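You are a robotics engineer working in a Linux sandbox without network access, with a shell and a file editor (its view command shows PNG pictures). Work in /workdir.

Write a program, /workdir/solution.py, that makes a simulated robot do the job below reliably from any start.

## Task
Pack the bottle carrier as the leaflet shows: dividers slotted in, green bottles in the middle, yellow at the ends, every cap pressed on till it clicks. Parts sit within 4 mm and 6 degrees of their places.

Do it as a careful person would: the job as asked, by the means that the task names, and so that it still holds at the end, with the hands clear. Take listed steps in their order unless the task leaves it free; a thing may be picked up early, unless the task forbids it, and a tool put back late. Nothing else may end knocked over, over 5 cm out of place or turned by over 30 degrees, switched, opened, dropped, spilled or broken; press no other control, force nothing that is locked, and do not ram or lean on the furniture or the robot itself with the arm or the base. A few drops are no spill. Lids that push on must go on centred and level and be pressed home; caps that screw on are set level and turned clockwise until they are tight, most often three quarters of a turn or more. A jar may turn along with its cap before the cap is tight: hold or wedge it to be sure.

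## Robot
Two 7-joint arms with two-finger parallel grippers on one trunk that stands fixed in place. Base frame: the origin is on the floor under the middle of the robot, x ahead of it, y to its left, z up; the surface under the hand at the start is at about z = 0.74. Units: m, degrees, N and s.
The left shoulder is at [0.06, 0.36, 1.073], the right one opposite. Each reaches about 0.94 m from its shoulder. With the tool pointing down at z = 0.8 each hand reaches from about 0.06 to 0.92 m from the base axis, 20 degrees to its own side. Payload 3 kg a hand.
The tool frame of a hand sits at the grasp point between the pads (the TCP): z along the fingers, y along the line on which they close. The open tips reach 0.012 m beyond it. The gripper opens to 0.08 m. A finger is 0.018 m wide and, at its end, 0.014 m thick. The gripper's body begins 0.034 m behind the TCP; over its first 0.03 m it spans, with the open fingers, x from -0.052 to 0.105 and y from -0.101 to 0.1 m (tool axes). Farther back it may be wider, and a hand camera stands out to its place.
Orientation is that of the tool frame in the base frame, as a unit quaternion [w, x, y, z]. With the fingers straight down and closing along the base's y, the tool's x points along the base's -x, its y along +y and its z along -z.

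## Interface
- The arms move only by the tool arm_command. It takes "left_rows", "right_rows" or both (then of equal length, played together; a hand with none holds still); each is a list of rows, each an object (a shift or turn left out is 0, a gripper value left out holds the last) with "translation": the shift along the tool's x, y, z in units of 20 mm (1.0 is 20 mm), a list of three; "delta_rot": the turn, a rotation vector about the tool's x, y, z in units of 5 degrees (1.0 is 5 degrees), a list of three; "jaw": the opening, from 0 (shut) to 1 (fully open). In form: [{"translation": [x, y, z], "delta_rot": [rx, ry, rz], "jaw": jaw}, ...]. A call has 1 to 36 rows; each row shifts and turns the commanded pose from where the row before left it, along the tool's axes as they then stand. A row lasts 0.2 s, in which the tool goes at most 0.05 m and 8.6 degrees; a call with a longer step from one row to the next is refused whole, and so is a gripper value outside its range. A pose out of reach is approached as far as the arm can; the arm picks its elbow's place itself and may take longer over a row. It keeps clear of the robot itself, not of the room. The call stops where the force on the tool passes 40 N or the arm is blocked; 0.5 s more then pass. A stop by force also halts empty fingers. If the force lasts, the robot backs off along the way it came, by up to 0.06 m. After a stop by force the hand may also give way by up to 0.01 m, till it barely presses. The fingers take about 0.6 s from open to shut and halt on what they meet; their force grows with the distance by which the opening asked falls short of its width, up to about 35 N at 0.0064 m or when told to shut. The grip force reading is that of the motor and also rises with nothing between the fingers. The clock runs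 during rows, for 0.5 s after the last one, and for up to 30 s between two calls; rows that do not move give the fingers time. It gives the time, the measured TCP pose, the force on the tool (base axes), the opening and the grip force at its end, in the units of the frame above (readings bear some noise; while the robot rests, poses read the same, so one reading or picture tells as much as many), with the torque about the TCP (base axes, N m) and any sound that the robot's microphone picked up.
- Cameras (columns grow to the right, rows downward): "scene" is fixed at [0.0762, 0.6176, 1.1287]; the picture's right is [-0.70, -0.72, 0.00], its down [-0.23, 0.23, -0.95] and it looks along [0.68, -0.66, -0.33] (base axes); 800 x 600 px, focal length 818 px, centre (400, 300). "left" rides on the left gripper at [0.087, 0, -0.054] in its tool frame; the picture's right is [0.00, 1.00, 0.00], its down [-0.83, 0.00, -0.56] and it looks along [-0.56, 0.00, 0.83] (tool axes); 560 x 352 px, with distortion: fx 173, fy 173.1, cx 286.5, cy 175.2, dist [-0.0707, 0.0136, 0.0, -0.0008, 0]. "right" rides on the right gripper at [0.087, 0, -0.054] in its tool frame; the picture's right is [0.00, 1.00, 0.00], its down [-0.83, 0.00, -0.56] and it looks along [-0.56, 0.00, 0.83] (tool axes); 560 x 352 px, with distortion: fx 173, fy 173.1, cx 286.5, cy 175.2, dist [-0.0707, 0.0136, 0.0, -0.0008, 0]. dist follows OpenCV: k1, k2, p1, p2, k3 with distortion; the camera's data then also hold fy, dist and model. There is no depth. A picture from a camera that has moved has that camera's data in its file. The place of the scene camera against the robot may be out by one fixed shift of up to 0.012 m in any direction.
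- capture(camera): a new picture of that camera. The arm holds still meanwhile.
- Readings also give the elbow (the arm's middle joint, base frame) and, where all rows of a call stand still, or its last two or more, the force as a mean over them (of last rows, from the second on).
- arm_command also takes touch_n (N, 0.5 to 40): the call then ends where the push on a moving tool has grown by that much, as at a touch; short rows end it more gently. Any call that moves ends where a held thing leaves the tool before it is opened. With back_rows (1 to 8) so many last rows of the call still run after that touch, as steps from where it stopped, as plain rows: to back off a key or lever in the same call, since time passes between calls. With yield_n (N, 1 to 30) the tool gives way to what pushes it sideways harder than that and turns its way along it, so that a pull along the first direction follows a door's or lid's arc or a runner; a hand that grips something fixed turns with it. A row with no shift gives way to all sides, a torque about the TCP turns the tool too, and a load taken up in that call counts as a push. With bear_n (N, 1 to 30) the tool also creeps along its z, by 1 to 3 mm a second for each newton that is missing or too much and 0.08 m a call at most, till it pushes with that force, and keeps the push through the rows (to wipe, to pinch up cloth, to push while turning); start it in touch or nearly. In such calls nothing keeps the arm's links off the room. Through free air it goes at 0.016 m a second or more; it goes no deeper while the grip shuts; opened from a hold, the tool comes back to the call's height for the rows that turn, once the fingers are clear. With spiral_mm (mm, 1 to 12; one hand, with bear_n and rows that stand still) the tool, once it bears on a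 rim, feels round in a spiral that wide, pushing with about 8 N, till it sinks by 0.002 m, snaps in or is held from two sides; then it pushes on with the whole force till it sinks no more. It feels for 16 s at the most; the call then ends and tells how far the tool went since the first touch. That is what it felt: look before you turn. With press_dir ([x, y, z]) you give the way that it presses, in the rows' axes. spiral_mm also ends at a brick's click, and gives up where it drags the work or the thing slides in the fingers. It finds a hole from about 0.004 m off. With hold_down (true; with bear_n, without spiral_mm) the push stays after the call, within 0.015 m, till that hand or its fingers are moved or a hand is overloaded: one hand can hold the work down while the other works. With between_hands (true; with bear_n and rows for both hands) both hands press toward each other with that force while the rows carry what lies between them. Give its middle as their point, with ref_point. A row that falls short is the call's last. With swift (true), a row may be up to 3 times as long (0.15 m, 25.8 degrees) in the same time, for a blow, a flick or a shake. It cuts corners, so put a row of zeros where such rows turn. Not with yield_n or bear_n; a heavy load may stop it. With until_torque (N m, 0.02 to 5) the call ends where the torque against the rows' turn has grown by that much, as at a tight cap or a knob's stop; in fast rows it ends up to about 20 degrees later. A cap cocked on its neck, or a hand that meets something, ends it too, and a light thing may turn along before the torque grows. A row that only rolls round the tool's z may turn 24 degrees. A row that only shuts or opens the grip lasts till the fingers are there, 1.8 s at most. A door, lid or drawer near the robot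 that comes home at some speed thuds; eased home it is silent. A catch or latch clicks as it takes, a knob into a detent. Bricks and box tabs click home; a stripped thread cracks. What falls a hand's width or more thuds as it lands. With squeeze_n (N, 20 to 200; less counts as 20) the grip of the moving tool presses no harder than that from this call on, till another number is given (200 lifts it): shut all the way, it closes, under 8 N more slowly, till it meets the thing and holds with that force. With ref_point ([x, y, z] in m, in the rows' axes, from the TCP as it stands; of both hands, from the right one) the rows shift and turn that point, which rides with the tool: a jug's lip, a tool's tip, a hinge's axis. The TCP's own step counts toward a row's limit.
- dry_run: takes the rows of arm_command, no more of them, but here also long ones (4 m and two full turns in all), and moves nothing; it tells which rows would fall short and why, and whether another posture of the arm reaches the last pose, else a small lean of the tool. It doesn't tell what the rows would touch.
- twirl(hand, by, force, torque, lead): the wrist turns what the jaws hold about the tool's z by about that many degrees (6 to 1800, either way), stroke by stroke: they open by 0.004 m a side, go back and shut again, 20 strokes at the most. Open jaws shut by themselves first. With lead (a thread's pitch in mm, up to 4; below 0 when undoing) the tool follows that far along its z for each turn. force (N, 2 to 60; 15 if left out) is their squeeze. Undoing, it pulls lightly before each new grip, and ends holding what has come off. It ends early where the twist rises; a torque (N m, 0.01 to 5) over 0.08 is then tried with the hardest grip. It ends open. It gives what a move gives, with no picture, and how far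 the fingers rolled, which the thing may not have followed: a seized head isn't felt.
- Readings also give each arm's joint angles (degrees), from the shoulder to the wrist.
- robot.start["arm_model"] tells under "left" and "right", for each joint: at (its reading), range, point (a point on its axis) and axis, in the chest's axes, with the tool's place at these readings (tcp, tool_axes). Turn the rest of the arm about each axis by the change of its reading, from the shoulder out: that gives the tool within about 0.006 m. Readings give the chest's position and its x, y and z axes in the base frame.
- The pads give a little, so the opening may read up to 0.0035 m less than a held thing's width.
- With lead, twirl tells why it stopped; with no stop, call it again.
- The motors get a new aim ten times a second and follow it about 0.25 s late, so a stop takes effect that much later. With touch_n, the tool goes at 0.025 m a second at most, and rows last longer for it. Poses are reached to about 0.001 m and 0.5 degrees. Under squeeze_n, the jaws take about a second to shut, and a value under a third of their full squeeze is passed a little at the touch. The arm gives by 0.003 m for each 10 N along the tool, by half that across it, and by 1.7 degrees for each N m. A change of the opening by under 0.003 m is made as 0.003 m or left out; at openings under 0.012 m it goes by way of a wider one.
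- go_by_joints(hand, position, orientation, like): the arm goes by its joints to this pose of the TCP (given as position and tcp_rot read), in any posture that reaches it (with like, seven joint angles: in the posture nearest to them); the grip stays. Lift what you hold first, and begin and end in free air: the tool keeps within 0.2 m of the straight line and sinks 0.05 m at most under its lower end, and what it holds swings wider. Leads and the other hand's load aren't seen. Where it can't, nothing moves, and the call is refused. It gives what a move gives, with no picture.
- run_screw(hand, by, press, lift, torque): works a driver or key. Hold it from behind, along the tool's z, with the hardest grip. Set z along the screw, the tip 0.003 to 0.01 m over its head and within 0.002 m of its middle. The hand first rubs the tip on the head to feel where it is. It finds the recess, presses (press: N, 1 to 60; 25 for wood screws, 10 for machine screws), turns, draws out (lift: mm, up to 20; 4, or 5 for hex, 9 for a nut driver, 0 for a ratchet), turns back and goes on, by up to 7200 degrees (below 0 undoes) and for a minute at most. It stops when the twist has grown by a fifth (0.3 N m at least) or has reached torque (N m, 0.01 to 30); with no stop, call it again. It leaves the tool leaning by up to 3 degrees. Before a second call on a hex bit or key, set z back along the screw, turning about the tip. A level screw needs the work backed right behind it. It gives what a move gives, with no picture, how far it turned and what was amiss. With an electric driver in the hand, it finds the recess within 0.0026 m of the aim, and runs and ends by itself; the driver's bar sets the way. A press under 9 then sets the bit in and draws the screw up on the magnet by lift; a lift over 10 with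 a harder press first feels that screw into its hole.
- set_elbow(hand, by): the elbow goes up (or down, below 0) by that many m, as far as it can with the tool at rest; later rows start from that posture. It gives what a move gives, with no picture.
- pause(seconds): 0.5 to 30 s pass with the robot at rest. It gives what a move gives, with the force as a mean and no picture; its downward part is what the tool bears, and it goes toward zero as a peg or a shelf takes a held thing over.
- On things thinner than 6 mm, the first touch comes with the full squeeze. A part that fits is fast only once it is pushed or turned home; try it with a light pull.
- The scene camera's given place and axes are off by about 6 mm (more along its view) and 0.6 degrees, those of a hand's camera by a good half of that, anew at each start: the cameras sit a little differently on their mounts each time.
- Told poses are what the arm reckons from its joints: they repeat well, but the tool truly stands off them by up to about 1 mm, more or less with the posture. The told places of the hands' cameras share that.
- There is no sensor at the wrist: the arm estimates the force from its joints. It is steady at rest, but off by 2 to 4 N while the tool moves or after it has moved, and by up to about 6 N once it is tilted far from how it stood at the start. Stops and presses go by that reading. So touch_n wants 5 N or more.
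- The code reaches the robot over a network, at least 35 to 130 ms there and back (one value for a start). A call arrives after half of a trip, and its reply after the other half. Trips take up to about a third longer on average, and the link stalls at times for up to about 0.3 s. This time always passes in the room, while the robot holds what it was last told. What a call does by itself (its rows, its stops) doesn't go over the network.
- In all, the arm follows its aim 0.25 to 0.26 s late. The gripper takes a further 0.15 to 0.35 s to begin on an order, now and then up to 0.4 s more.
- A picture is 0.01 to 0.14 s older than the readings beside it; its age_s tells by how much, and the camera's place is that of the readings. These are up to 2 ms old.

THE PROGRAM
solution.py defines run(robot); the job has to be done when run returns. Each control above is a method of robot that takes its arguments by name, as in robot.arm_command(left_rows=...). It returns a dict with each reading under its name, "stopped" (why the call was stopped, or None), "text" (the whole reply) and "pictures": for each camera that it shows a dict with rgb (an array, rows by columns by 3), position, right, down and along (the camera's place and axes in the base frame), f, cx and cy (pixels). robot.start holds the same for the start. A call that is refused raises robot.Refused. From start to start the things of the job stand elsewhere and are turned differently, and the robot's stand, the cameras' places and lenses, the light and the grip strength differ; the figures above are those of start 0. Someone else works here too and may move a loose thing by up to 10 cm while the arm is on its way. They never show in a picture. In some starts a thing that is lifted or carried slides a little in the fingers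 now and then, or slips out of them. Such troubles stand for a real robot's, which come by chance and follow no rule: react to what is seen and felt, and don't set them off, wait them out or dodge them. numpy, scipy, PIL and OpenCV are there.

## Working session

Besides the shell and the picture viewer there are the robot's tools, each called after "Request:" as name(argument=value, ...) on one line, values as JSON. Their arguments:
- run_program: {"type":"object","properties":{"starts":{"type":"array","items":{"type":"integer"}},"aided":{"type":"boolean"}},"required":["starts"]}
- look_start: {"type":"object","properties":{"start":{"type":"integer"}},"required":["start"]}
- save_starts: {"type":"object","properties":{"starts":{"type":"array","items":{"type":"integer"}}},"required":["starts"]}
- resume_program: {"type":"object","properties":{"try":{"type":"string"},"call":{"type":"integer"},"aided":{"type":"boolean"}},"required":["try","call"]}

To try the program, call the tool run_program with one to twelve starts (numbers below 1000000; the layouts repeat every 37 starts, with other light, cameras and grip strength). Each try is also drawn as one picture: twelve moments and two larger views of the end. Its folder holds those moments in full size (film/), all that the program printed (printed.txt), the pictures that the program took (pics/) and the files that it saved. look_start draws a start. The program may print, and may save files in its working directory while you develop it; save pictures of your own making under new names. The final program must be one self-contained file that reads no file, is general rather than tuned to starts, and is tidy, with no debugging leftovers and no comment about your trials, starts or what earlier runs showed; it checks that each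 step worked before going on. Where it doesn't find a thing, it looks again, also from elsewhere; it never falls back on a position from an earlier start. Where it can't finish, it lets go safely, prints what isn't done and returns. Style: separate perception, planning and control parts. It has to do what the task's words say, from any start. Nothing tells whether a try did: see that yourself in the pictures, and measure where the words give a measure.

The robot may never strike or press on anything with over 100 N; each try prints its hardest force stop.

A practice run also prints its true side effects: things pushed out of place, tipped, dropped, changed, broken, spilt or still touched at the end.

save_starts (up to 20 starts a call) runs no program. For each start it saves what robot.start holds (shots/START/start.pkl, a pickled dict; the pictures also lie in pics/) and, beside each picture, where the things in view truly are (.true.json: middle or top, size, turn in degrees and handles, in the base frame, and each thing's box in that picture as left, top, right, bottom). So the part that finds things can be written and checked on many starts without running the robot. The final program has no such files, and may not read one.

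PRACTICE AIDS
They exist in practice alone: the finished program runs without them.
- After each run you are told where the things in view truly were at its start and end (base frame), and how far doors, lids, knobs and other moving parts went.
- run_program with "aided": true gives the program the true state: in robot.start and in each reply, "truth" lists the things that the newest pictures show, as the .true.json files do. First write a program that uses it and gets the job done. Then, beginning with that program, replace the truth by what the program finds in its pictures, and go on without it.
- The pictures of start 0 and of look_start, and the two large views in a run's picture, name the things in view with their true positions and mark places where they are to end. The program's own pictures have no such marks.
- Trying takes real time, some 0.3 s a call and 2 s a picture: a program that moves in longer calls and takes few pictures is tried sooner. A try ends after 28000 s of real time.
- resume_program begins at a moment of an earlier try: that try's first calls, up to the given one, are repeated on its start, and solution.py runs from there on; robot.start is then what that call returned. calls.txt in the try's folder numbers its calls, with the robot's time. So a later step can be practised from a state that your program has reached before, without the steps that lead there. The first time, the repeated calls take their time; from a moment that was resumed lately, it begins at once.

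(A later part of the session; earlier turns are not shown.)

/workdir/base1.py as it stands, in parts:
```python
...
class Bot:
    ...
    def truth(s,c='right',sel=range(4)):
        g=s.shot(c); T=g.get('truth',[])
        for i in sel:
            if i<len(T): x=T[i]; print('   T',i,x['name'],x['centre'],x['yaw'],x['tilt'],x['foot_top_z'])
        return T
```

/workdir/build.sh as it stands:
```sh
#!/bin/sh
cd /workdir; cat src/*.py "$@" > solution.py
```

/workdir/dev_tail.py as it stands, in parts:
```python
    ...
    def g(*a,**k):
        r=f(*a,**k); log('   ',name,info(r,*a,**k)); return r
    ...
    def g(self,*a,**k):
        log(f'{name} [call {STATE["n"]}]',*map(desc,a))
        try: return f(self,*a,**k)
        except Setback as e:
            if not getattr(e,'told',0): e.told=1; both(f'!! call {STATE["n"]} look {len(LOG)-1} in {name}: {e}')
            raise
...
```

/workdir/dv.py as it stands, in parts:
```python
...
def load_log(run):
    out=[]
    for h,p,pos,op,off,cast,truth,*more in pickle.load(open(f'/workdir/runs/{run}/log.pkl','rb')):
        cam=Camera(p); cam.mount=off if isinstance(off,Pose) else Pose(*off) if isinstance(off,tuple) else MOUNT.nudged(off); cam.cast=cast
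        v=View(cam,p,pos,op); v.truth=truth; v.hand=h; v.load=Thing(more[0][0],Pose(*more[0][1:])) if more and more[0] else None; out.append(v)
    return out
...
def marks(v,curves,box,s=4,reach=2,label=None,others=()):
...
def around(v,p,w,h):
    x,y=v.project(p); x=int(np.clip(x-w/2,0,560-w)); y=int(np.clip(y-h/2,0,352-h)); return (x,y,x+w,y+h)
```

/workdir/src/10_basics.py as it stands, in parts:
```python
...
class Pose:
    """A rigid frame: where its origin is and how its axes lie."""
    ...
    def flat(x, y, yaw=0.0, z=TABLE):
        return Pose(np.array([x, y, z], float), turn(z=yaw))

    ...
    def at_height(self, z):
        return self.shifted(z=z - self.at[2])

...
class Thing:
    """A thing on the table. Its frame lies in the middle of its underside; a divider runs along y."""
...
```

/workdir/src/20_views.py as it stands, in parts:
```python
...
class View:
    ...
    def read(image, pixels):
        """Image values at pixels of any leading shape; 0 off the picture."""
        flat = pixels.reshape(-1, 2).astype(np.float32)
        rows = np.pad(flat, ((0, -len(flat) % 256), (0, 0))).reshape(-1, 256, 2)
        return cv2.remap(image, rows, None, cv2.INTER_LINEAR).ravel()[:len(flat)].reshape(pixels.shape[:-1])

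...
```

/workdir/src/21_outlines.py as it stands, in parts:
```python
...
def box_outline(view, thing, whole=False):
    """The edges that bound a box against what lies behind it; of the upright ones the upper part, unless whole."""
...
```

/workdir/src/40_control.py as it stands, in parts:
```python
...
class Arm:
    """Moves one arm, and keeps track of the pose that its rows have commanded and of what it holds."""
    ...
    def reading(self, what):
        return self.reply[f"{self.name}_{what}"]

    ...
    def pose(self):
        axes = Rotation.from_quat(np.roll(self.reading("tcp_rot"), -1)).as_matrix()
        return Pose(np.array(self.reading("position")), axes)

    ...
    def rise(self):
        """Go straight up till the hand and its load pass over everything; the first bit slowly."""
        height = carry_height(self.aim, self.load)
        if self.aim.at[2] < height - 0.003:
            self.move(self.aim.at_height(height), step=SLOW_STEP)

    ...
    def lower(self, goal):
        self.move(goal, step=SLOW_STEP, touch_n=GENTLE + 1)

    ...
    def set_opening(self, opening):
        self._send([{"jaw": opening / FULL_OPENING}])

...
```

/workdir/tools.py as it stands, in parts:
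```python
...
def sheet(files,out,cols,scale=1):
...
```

```bash
cd /workdir; ls runs/014_start2; cut -c1-260 runs/014_start2/log.txt | head -150
```

```text
calls.txt
film
film.png
log.pkl
log.txt
pics
printed.txt
solution.py
calibrate [call 0]
  look 0 call 1 left [ 590.6  191.8 1025.3] yaw 0
  look 1 call 2 right [ 466.4 -265.4 1002.2] yaw 0
  look 2 call 5 left [698.9 -46.  969.3] yaw 0
  look 3 call 7 left [638.7 -66.7 960.8] yaw -90
    calibrate_hand_camera 1.00 [ 0.1  2.   1.2  0.3  0.  -0.1  3.6 -0.7  0.2 -2. ]
  look 4 call 10 right [702.4 -49.9 970.8] yaw 0
  look 5 call 12 right [642.5 -28.9 960.3] yaw 90
    calibrate_hand_camera 0.99 [-3.1 -0.3  3.8 -0.4 -0.  -0.1  5.2  0.4  0.1 -1.6]
survey [call 12]
  look 6 call 15 left [ 679.9   29.8 1020.1] yaw 0
  look 7 call 17 left [ 739.5  200.8 1029.9] yaw 0
  look 8 call 19 left [ 699.8  400.6 1029.7] yaw 0
  look 9 call 21 left [ 419.6  329.8 1050. ] yaw 0
  look 10 call 24 right [ 679.3  -30.2 1017.7] yaw -0
  look 11 call 26 right [ 740.  -200.5 1029. ] yaw -0
  look 12 call 28 right [ 700.2 -400.2 1030.6] yaw -0
  look 13 call 30 right [ 420.5 -330.6 1050.2] yaw 0
    track_carrier True sup 0.78 n 177 v [-0.4 -0.3  2.2] [641.6 -49.3] 0.2
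    read_scene missing [] carrier [641.6 -49.3] rack [782.1 -22.6] 1.4 g[ 605.5 -350.7] g[ 746.8 -241.9] g[822.1 228.4] g[706.5 130.6] y[ 707.1 -399.5] y[ 614.8 -224.9] y[807.  139.3] y[668.7 237. ] c[ 456.3 -145. ] c[ 421.7 -305. ] c[490.9  -4.9] c[ 524.7 -23
slide [call 30] slide(0.5,[-60.  20.   0.],[]) carrier[641.6 -49.3]
  look 14 call 32 right [588.6 -75.7 924.6] yaw 90
    track_carrier True sup 1.00 n 55 v [-0.8  0.5  0.3] [640.8 -48.8] 0.5
  look 15 call 38 right [528.1 -55.6 925.7] yaw 90
    track_carrier True sup 1.00 n 55 v [-0.2  0.2 -0.1] [580.  -28.5] 0.4
slide [call 38] slide(1.1,[-60. -30.   0.],[]) rack[782.1 -22.6]
  look 16 call 40 right [730.5 -23.2 925. ] yaw 2
  look 17 call 42 right [731.7 -41.3 924.7] yaw 92
    locate short True sup 0.67 n 35 v [-0.6  1.5 -1.6] true-est [ 0.6 -2.6  0. ] dyaw 1.2
take [call 47] opt(0.5,-1,yaw 91,lean 0) long[773.7 -51.5]
  look 18 call 49 right [773.6 -51.3 924.5] yaw 1
      moved [0] long divider [833. -24. 773.]->[774. -42. 773.] tilt 0 yaw -91.0
      moved [1] short divider [731. -25. 773.]->[671. -55. 773.] tilt 0 yaw -91.0
      moved [2] short divider [765. -25. 773.]->[706. -41. 773.] tilt 0 yaw -90.0
      moved [3] short divider [799. -24. 773.]->[740. -41. 773.] tilt 0 yaw -91.0
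  look 19 call 51 right [773.9 -51.2 925.3] yaw 91
    locate long True sup 0.83 n 43 v [ 0.3 11.9 -1.9] true-est [ 0.2 -2.5  0. ] dyaw -0.5
insert [call 54] right seat:long[0. 0.]
  look 20 call 56 right [579.3 -28.8 954.7] yaw 90 held[0] true-believed [ 1.4 -0.4  0.4] tilt 0 (0.2)
    measure_load long sup 0.85 n 23 v [ 0.1 -0.9  1.8  1.3] true-est [ 0.5 -2.9 -2.2] dyaw -0.2
    track_carrier True sup 0.93 n 71 v [-0.2 -0.2 -0.1] [579.8 -28.7] 0.2
  look 21 call 58 right [580.  -28.4 862.8] yaw 90 held[0] true-believed [ 1.8 -0.7 -0.5] tilt 0 (0.2)
    measure_load long sup 0.77 n 20 v [ 0.2  0.8  1.5 -0.6] true-est [ 0.9 -0.7 -1. ] dyaw -0.2
    track_carrier True sup 0.98 n 62 v [0.2 0.6 0. ] [579.9 -28.1] 0.3
    call 60 t=126.9 right {'touch_n': 7.0} at [580.8 -28.4 793.1] F [-1.4  0.8  0.7] w 0.003 ["stopped in row 18 (right hand): the force on the tool changed by as much as was asked; the commanded pose now lies on the row's line, as far along as the tool got"]
    push 7.0 left -0.2 side [ 1.2 -0.1]
take [call 62] opt(0.4,-1,yaw 91,lean 0) short[739.7 -52.3]
  look 22 call 64 right [739.2 -52.2 925.2] yaw 1
      moved [0] long divider [581. -30. 842.]->[582. -30. 772.] tilt 0 yaw -90.0
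  look 23 call 66 right [740.  -70.4 925.5] yaw 91
    locate short True sup 0.65 n 34 v [ 0.2 13.  -3.1] true-est [ 1.4 -1.7  0. ] dyaw 0.7
insert [call 69] right seat:short[0. 0.]
  look 24 call 71 right [561.7 -29.  954.2] yaw 0 held[3] true-believed [-1.1 -1.  -0.5] tilt 0 (0.4)
    measure_load short sup 0.14 n 4 v [-0.  -5.4  1.7  4.2] true-est [-0.7 -1.2  1.4] dyaw -0.3
    track_carrier True sup 0.98 n 51 v [ 0.3 -0.2 -0.1] [580.2 -28.3] 0.2
  look 25 call 73 right [562.3 -28.2 862.5] yaw 0 held[3] true-believed [-0.4 -1.8 -0.2] tilt 0 (0.1)
    measure_load short sup 0.39 n 11 v [ 0.3 -4.6 11.1 -6.4] true-est [ 2.8 -2.   4.2] dyaw -0.2
    track_carrier True sup 1.00 n 43 v [ 0.5  0.4 -0.1] [580.7 -27.9] 0.1
    call 76 t=163.4 right {'touch_n': 7.0} at [563.4 -27.8 793.1] F [0.7 0.1 2.1] w 0.003 ["stopped in row 18 (right hand): the force on the tool changed by as much as was asked; the commanded pose now lies on the row's line, as far along as the tool got"]
    push 7.0 left -0.6 side [1.  0.1]
take [call 78] opt(0.4,-1,yaw 91,lean 0) short[705.8 -53.1]
  look 26 call 80 right [706.1 -53.9 924.3] yaw 1
      moved [3] short divider [581. -30. 841.]->[581. -30. 772.] tilt 0 yaw 180.0
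  look 27 call 82 right [706.3 -71.2 924.1] yaw 91
    locate short True sup 0.63 n 33 v [-0.9 13.7 -4.9] true-est [ 1.5 -2.5  0. ] dyaw 1.5
insert [call 85] right seat:short[ 0. 52.]
  look 28 call 87 right [561.9  24.1 955.3] yaw 0 held[2] true-believed [-0.8 -0.9 -0.6] tilt 0 (0.1)
    measure_load short sup 0.62 n 18 v [ 0.3 -5.   2.   4.3] true-est [ 3.1 -1.  -3. ] dyaw -0.2
    track_carrier True sup 0.98 n 51 v [ 0.2 -0.2  0.1] [580.9 -28.2] 0.2
  look 29 call 89 right [562.2  24.1 863.3] yaw -0 held[2] true-believed [-0.6 -1.8 -0.6] tilt 0 (0.2)
    measure_load short sup 0.50 n 16 v [  0.2  -3.5  14.  -12.2] true-est [ 5.8 -2.1  3.3] dyaw -0.9
    track_carrier True sup 1.00 n 43 v [1.3 0.2 0. ] [582.2 -27.9] 0.2
    call 92 t=198.0 right {'touch_n': 7.0} at [565.   23.8 793.7] F [-0.7  0.3  1. ] w 0.003 ["stopped in row 18 (right hand): the force on the tool changed by as much as was asked; the commanded pose now lies on the row's line, as far along as the tool got"]
    push 7.0 left -0.2 side [ 1.2 -0.5]
slide [call 94] slide(0.7,[59.3 30.1  0. ],[]) rack[722.8 -52.7]
  look 30 call 96 right [670.5 -52.7 924.9] yaw -0
      moved [2] short divider [581.  22. 842.]->[583.  22. 772.] tilt 0 yaw 180.0
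  look 31 call 98 right [670.6 -70.5 924.9] yaw 90
    locate short True sup 0.60 n 31 v [-2.3  1.6 -3.9] true-est [ 1.2 -2.1  0. ] dyaw 0.0
take [call 103] opt(0.1,-1,yaw 86,lean 0) short[727.8 -21. ]
  look 32 call 105 right [728.1 -21.  925.5] yaw -4
      moved [1] short divider [670. -53. 773.]->[728. -24. 773.] tilt 0 yaw -95.0
  look 33 call 107 right [727.1 -38.9 925.3] yaw 86
    locate short True sup 0.75 n 39 v [-0.5 -0.2 -1.6] true-est [ 0.7 -2.8  0. ] dyaw 0.6
insert [call 110] right seat:short[  0. -52.]
  look 34 call 112 right [564.8 -80.  954.5] yaw 0 held[1] true-believed [-0.6 -1.1 -0.9] tilt 0 (0.2)
    measure_load short sup 0.74 n 23 v [ 0.1 -1.3 -3.  -1.2] true-est [-0.1 -1.1  3.8] dyaw -0.1
    track_carrier True sup 0.98 n 51 v [-0.5 -0.6 -0.2] [581.7 -28.5] -0.1
  look 35 call 114 right [564.2 -80.1 863.1] yaw -0 held[1] true-believed [-0.2 -1.8 -0.3] tilt 0 (0.2)
    measure_load short sup 0.37 n 11 v [ 0.2 -4.7 12.7 -8.2] true-est [-7.7 -2.1  3.7] dyaw -0.7
    track_carrier True sup 1.00 n 43 v [0.7 0.3 0.1] [582.4 -28.2] 0.1
    call 119 t=255.5 right {'touch_n': 7.0} at [565.8 -79.7 793.1] F [-0.1  0.3  0.7] w 0.003 ["stopped in row 18 (right hand): the force on the tool changed by as much as was asked; the commanded pose now lies on the row's line, as far along as the tool got"]
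    push 7.0 left -0.2 side [1.1 0.5]
slide [call 121] slide(0.3,[ 59.2 -21.1   0. ],[]) carrier[582.4 -28.2]
  look 36 call 123 right [529.7 -53.9 924.8] yaw 90
      moved [1] short divider [582. -82. 842.]->[582. -82. 772.] tilt 0 yaw 180.0
    track_carrier True sup 1.00 n 55 v [-0.5 -0.3  0. ] [581.9 -28.6] 0.1
  look 37 call 129 right [588.3 -75.7 925.3] yaw 90
      moved [0] long divider [583. -30. 772.]->[642. -51. 772.] tilt 0 yaw -90.0
      moved [1] short divider [582. -82. 772.]->[ 641. -103.  772.] tilt 0 yaw 179.0
      moved [2] short divider [583.  22. 772.]->[642.   0. 772.] tilt 0 yaw 180.0
      moved [3] short divider [583. -30. 772.]->[642. -51. 772.] tilt 0 yaw 179.0
    track_carrier True sup 1.00 n 55 v [-0.2 -0.7 -0. ] [641.1 -50.2] 0.0
take [call 129] opt(0.0,-1,yaw 45,lean 0) green[ 605.5 -350.7]
  look 38 call 131 right [ 605.7 -351.2  924.5] yaw 45
    locate green True sup 0.94 n 33 v [0.3 0.9] true-est [ 0.2 -1.2 -0.5] dyaw -56.0
!! call 134 look 38 in take: the right hand did not get hold of the green bottle
survey [call 134]
  look 39 call 138 left [ 679.9   29.8 1019.9] yaw 0
  look 40 call 140 left [ 740.1  200.  1030.4] yaw -0
  look 41 call 142 left [ 699.6  399.7 1030.6] yaw -0
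  look 42 call 144 left [ 419.8  328.7 1050.9] yaw -0
  look 43 call 147 right [ 679.2  -29.7 1019.1] yaw 0
  look 44 call 149 right [ 739.9 -199.7 1030.6] yaw 0
  look 45 call 151 right [ 699.7 -400.1 1030.5] yaw 0
  look 46 call 153 right [ 419.7 -329.3 1049.6] yaw -0
    track_carrier True sup 0.79 n 179 v [-0.5 -1.3  1.7] [641.5 -50.3] -0.3
    read_scene missing [] carrier [641.5 -50.3] rack [777. -31.] -8.0 g[ 747.  -241.8] g[ 605.6 -350.7] g[706.4 130.7] g[822.  228.5] y[ 707.2 -399.5] y[ 615.2 -225.7] y[806.9 139.4] y[668.8 237. ] c[ 455.9 -144.6] c[ 421.  -304.9] c[ 525.  -235.4] c[490.7  -4
take [call 153] opt(0.0,-1,yaw 45,lean 0) green[ 605.6 -350.7]
  look 47 call 155 right [ 605.1 -350.6  925.1] yaw 45
    locate green True sup 0.91 n 32 v [-0.2  1.1] true-est [ 0.6 -1.3 -0.5] dyaw -56.0
!! call 158 look 47 in take: the right hand did not get hold of the green bottle
survey [call 158]
  look 48 call 162 left [ 681.    30.1 1020.2] yaw 0
  look 49 call 164 left [ 739.6  200.2 1030. ] yaw 0
  look 50 call 166 left [ 699.5  399.8 1030.7] yaw 0
  look 51 call 168 left [ 419.3  329.6 1049.6] yaw 0
  look 52 call 171 right [ 679.6  -29.8 1020. ] yaw -0
  look 53 call 173 right [ 739.2 -200.1 1030.1] yaw 0
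  look 54 call 175 right [ 700.5 -399.8 1030.4] yaw -0
  look 55 call 177 right [ 420.1 -330.8 1050.3] yaw -0
    track_carrier True sup 0.76 n 173 v [-0.  -1.4  1.6] [641.9 -50.4] -0.4
    read_scene missing [] carrier [641.9 -50.4] rack [777. -31.] -8.0 g[ 747.2 -241.9] g[ 605.8 -350.7] g[706.4 130.7] g[821.9 228.4] y[ 707.2 -399.6] y[ 615.6 -225.5] y[806.7 139.5] y[668.9 236.7] c[ 530.7 -352.9] c[ 456.1 -144.9] c[ 421. -305.] c[640.4 148.3
take [call 177] opt(0.0,-1,yaw 45,lean 0) green[ 605.8 -350.7]
  look 56 call 179 right [ 605.8 -351.5  924.6] yaw 45
    locate green True sup 0.94 n 33 v [-0.1 -0.7] true-est [ 0.3  0.4 -0.5] dyaw -56.0
!! call 182 look 56 in take: the right hand did not get hold of the green bottle
survey [call 182]
  look 57 call 186 left [ 680.7   30.2 1018.4] yaw 0
  look 58 call 188 left [ 740.5  200.5 1029.5] yaw -0
  look 59 call 190 left [ 699.7  400.5 1030. ] yaw -0
  look 60 call 192 left [ 419.5  329.7 1049.5] yaw -0
  look 61 call 195 right [ 680.1  -29.8 1020.3] yaw 0
  look 62 call 197 right [ 740.4 -199.5 1030.2] yaw 0
  look 63 call 199 right [ 699.4 -400.6 1029.3] yaw 0
  look 64 call 201 right [ 420.1 -329.1 1050.2] yaw 0
    track_carrier True sup 0.68 n 153 v [ 2.2 -2.1  1.8] [641.1 -51.1] -0.2
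    read_scene missing [] carrier [641.1 -51.1] rack [777. -31.] -8.0 g[ 604.7 -351.1] g[ 746.2 -241.8] g[822.4 228.4] g[706.8 130.8] y[ 706.3 -399.5] y[807.  139.7] y[ 615.  -225.6] y[669.  237.2] c[ 455.8 -145.2] c[ 420.6 -305.3] c[ 530.1 -353. ] c[ 525.  -2
take [call 201] opt(0.0,-1,yaw 45,lean 0) green[ 604.7 -351.1]
  look 65 call 203 right [ 604.2 -350.8  924.6] yaw 45
```

```bash
cd /workdir && sed -n 128,138p runs/014_start2/calls.txt | cut -c1-400; python3 - <<'EOF'
exec(open('dv.py').read())
for r in ('014_start2','014_start0','014_start5'):
    V=load_log(r); print([round(v.opening*1e3,1) for v in V])
EOF
grep -n -B12 -A12 '!! call 131' runs/014_start3/log.txt | cut -c1-220
```

```text
128 276.7 s arm_command
129 276.9 s capture
130 279.6 s arm_command
131 279.7 s capture
132 282.5 s arm_command
133 284.1 s arm_command
134 285.2 s arm_command
135 286.8 s arm_command
136 289.2 s arm_command
137 292.7 s arm_command
138 292.8 s capture
[80.0, 80.0, 80.0, 80.0, 80.0, 80.0, 80.0, 80.0, 80.0, 80.0, 80.0, 80.0, 80.0, 80.0, 22.5, 14.0, 14.0, 14.0, 14.0, 14.0, 3.0, 3.0, 14.0, 14.0, 3.0, 3.0, 14.0, 14.0, 3.0, 3.0, 14.0, 14.0, 14.0, 14.0, 3.0, 3.0, 22.0, 13.9, 38.9, 80.0, 80.0, 80.0, 80.0, 38.8, 38.8, 38.8, 38.8, 38.8, 80.0, 80.0, 80.0, 80.0, 38.8, 38.8, 38.8, 38.8, 38.8, 80.0, 80.0, 80.0, 80.0, 38.8, 38.8, 38.8, 38.8, 38.8, 80.0, 80.0, 80.0, 80.0, 38.9, 38.9, 38.9, 38.9, 38.9]
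[80.0, 80.0, 80.0, 80.0, 80.0, 80.0, 80.0, 80.0, 80.0, 80.0, 80.0, 80.0, 80.0, 80.0, 47.0, 47.0, 37.0, 21.9, 14.1, 38.9, 14.1, 14.1, 14.1, 14.1, 38.7, 38.7, 38.7, 38.7, 38.7, 14.1, 14.1, 14.1, 14.1, 38.7, 38.7, 38.7, 38.7, 38.7, 14.1, 14.1, 14.1, 14.1, 38.7, 38.7, 38.7, 38.7, 38.7, 14.1, 14.1, 14.1, 14.1, 38.7, 38.7, 38.7, 38.7, 38.7]
[80.1, 80.1, 80.1, 80.1, 80.1, 80.1, 80.1, 80.1, 80.1, 80.1, 80.1, 80.1, 80.1, 80.1, 46.9, 46.9, 36.7, 46.7, 46.7, 36.7, 22.4, 13.9, 39.8, 38.4, 38.4, 38.4, 38.4, 13.9, 13.9, 13.9, 13.9, 38.4, 38.4, 38.4, 38.4, 38.4, 13.9, 13.9, 13.9, 13.9, 38.4, 39.4, 39.4, 39.4, 39.4, 13.9, 13.9, 13.9, 13.9, 39.4, 38.4, 38.4, 38.4, 38.4, 13.9, 13.9, 13.9, 13.9, 38.4]
91-  look 39 call 118 right [ 419.7 -330.4 1049.9] yaw -0
92-    track_carrier True sup 1.00 n 159 v [0.2 0.3 1.5] [543.2  20.3] -0.5
93-    read_scene missing [] carrier [543.2  20.3] rack [689.9 -28.4] 1.5 g[ 824. -151.] g[ 655. -286.] g[811.3 282.1] g[773.8 118.2] y[ 628.  -192.3] y[734.4 202.3] y[ 814.1 -245.7] y[644.7 323.1] c[659.5 191.7] c[625. 
94-slide [call 118] slide(0.5,[93.9 26.4  0. ],[]) rack[689.9 -28.4]
95-  look 40 call 120 right [639.2 -29.1 924.5] yaw 3
96-  look 41 call 122 right [640.3 -47.3 925.1] yaw 92
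97-    locate short True sup 0.63 n 33 v [ 1.5 -3.6  1.1] true-est [-0.4  0.3  0. ] dyaw -0.5
98-take [call 127] opt(0.2,-1,yaw 94,lean 0) short[735.3  -6.8]
99-  look 42 call 129 right [734.8  -7.7 924.6] yaw 3
100-      moved [1] short divider [641. -33. 773.]->[735.  -6. 773.] tilt 0 yaw -86.0
101-  look 43 call 131 right [736.9 -26.  924.8] yaw 93
102-    locate short False sup 0.41 n 27 v [ 0.3  1.1 -0.2] true-est [-0.3  0.8  0. ] dyaw 0.5
103:!! call 131 look 43 in take: the short divider is not where it was
104-survey [call 131]
105-  look 44 call 134 left [ 679.7   29.2 1019.3] yaw -0
106-  look 45 call 136 left [ 739.4  200.2 1030.2] yaw -0
107-  look 46 call 138 left [ 698.7  400.  1031.1] yaw 0
108-  look 47 call 140 left [ 419.9  329.6 1050.2] yaw 0
109-  look 48 call 143 right [ 679.5  -30.4 1018.9] yaw -0
110-  look 49 call 145 right [ 739.5 -200.5 1029.5] yaw -0
111-  look 50 call 147 right [ 699.3 -400.7 1029.4] yaw -0
112-  look 51 call 149 right [ 419.6 -329.6 1049.3] yaw -0
113-    track_carrier True sup 0.99 n 159 v [-0.2  0.3  1.4] [542.9  20.3] -0.6
114-    read_scene missing [] carrier [542.9  20.3] rack [783.4  -1.6] 0.9 g[811.2 281.7] g[ 654.8 -286. ] g[773.3 117.9] g[ 823.6 -151.2] y[ 627.8 -192.1] y[734.2 202.1] y[ 813.9 -245.7] y[644.5 323.2] c[659.3 191.5] c[
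115-take [call 149] opt(0.2,-1,yaw 93,lean 0) short[734.8  -5.9]
```

View /workdir/runs/014_start2/film.png

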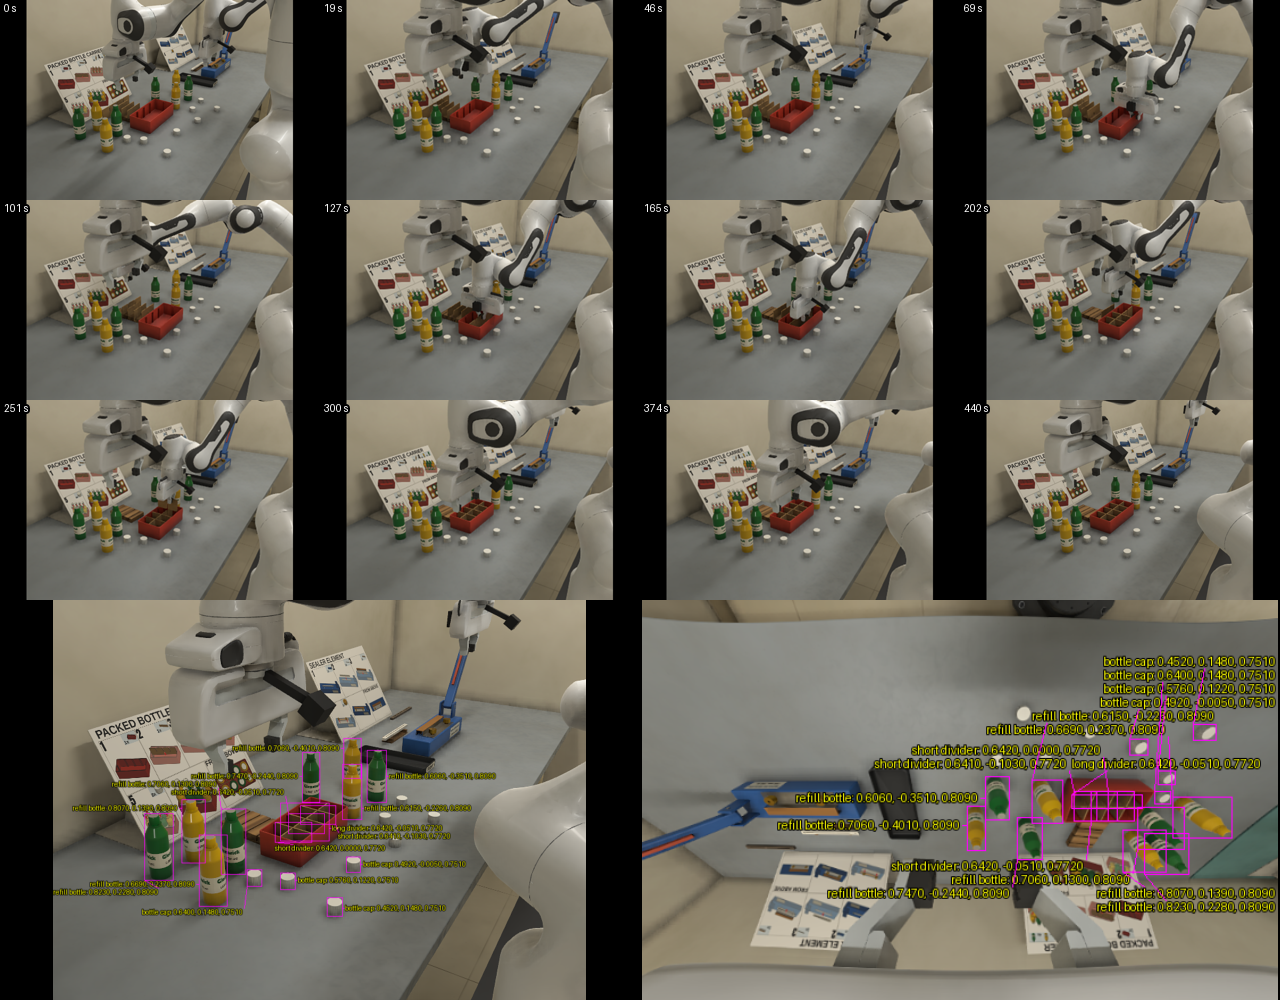

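```bash
cd /workdir && cat > e5.py <<'EOF'
def run(robot):
    robot.start['pictures']={h:robot.capture(camera=h)['pictures'][h] for h in ('left','right')}
    R=Arm(robot,'right'); g=R.pose
    for z in (0.880,0.878,0.876,0.874,0.8725,0.871,0.869,0.866):
        R.lower(g.at_height(z)); R.set_opening(0); print(z,R.pose.at,R.opening,R.reading('gripper_force'),R.reading('ft_force')); R.set_opening(0.035)
    R.rise()
EOF
./build.sh e5.py
```

```text
(no output)
```

Request:
resume_program(try="014_start2", call=131)

```text
start 2: the program ran to its end; ended at 310 s after 27 calls; force stops 0; side effects: none; picture: runs/015_start2/film.png
truly, at the start (base frame, m): long divider middle [0.833, -0.024, 0.773], turned -89.0 degrees; short divider middle [0.731, -0.025, 0.773], turned -89.0 degrees; short divider middle [0.765, -0.025, 0.773], turned -89.0 degrees; short divider middle [0.799, -0.024, 0.773], turned -89.0 degrees; refill bottle middle [0.706, 0.13, 0.809], turned -91.0 degrees; refill bottle middle [0.807, 0.139, 0.809], turned -151.0 degrees; refill bottle middle [0.669, 0.237, 0.809], turned 44.0 degrees; refill bottle middle [0.823, 0.228, 0.809], turned 47.0 degrees; refill bottle middle [0.615, -0.226, 0.809], turned 85.0 degrees; refill bottle middle [0.747, -0.244, 0.809], turned 147.0 degrees; refill bottle middle [0.606, -0.351, 0.809], turned -146.0 degrees; refill bottle middle [0.706, -0.401, 0.809], turned -142.0 degrees; bottle cap middle [0.492, -0.005, 0.751], turned -139.0 degrees; bottle cap middle [0.576, 0.122, 0.751], turned -55.0 degrees; bottle cap middle [0.64, 0.148, 0.751], turned 96.0 degrees; bottle cap middle [0.452, 0.148, 0.751], turned -167.0 degrees
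truly, at the end (base frame, m): long divider middle [0.642, -0.051, 0.772], turned -90.0 degrees; short divider middle [0.641, -0.103, 0.772], turned 179.0 degrees; short divider middle [0.642, 0.0, 0.772], turned 180.0 degrees; short divider middle [0.642, -0.051, 0.772], turned 179.0 degrees; refill bottle middle [0.706, 0.13, 0.809], turned -91.0 degrees; refill bottle middle [0.807, 0.139, 0.809], turned -151.0 degrees; refill bottle middle [0.669, 0.237, 0.809], turned 44.0 degrees; refill bottle middle [0.823, 0.228, 0.809], turned 47.0 degrees; refill bottle middle [0.615, -0.226, 0.809], turned 85.0 degrees; refill bottle middle [0.747, -0.244, 0.809], turned 147.0 degrees; refill bottle middle [0.607, -0.352, 0.809], turned -150.0 degrees; refill bottle middle [0.706, -0.401, 0.809], turned -142.0 degrees; bottle cap middle [0.492, -0.005, 0.751], turned -139.0 degrees; bottle cap middle [0.576, 0.122, 0.751], turned -55.0 degrees; bottle cap middle [0.64, 0.148, 0.751], turned 96.0 degrees; bottle cap middle [0.452, 0.148, 0.751], turned -167.0 degrees
0.88 [ 0.6057 -0.3506  0.8798] 0.0202 23.9 [-0.4, -0.8, 0.5]
0.878 [ 0.6059 -0.3506  0.8778] 0.0203 24.3 [-1.2, 1.9, -0.2]
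0.876 [ 0.6057 -0.3507  0.8766] 0.0203 23.7 [-1.2, 2.1, 0.4]
0.874 [ 0.6064 -0.3515  0.8754] 0.0201 23.3 [-1.6, 0.7, 4.4]
0.8725 [ 0.6053 -0.351   0.8717] 0.0257 23.7 [-2.1, 2.2, -0.2]
0.871 [ 0.6056 -0.351   0.8707] 0.0257 24.1 [-1.3, 1.6, 1.2]
0.869 [ 0.6065 -0.3517  0.8695] 0.0257 24.4 [-2.0, 0.2, 0.6]
0.866 [ 0.6058 -0.3511  0.8657] 0.0284 23.8 [0.4, -0.7, 2.8]
```

```bash
cd /workdir && cat > t10.py <<'EOF'
exec(open('dv.py').read())
ims=[]
for run,idx in (('014_start3',((42,1),(43,1))),('014_start2',((18,0),(19,0),(22,3),(23,3)))):
    V=load_log(run)
    for i,k in idx:
        v=V[i]; x=v.truth[k]; t=Thing('long' if k==0 else 'short',Pose.flat(*x['centre'][:2],x['yaw']+90,0.745))
        ims.append(marks(v,box_outline(v,t),around(v,t.middle,240,160),2.6,3))
sheet(ims,'tmp/a.png',2)
EOF
python3 t10.py
```

```text
(no output)
```

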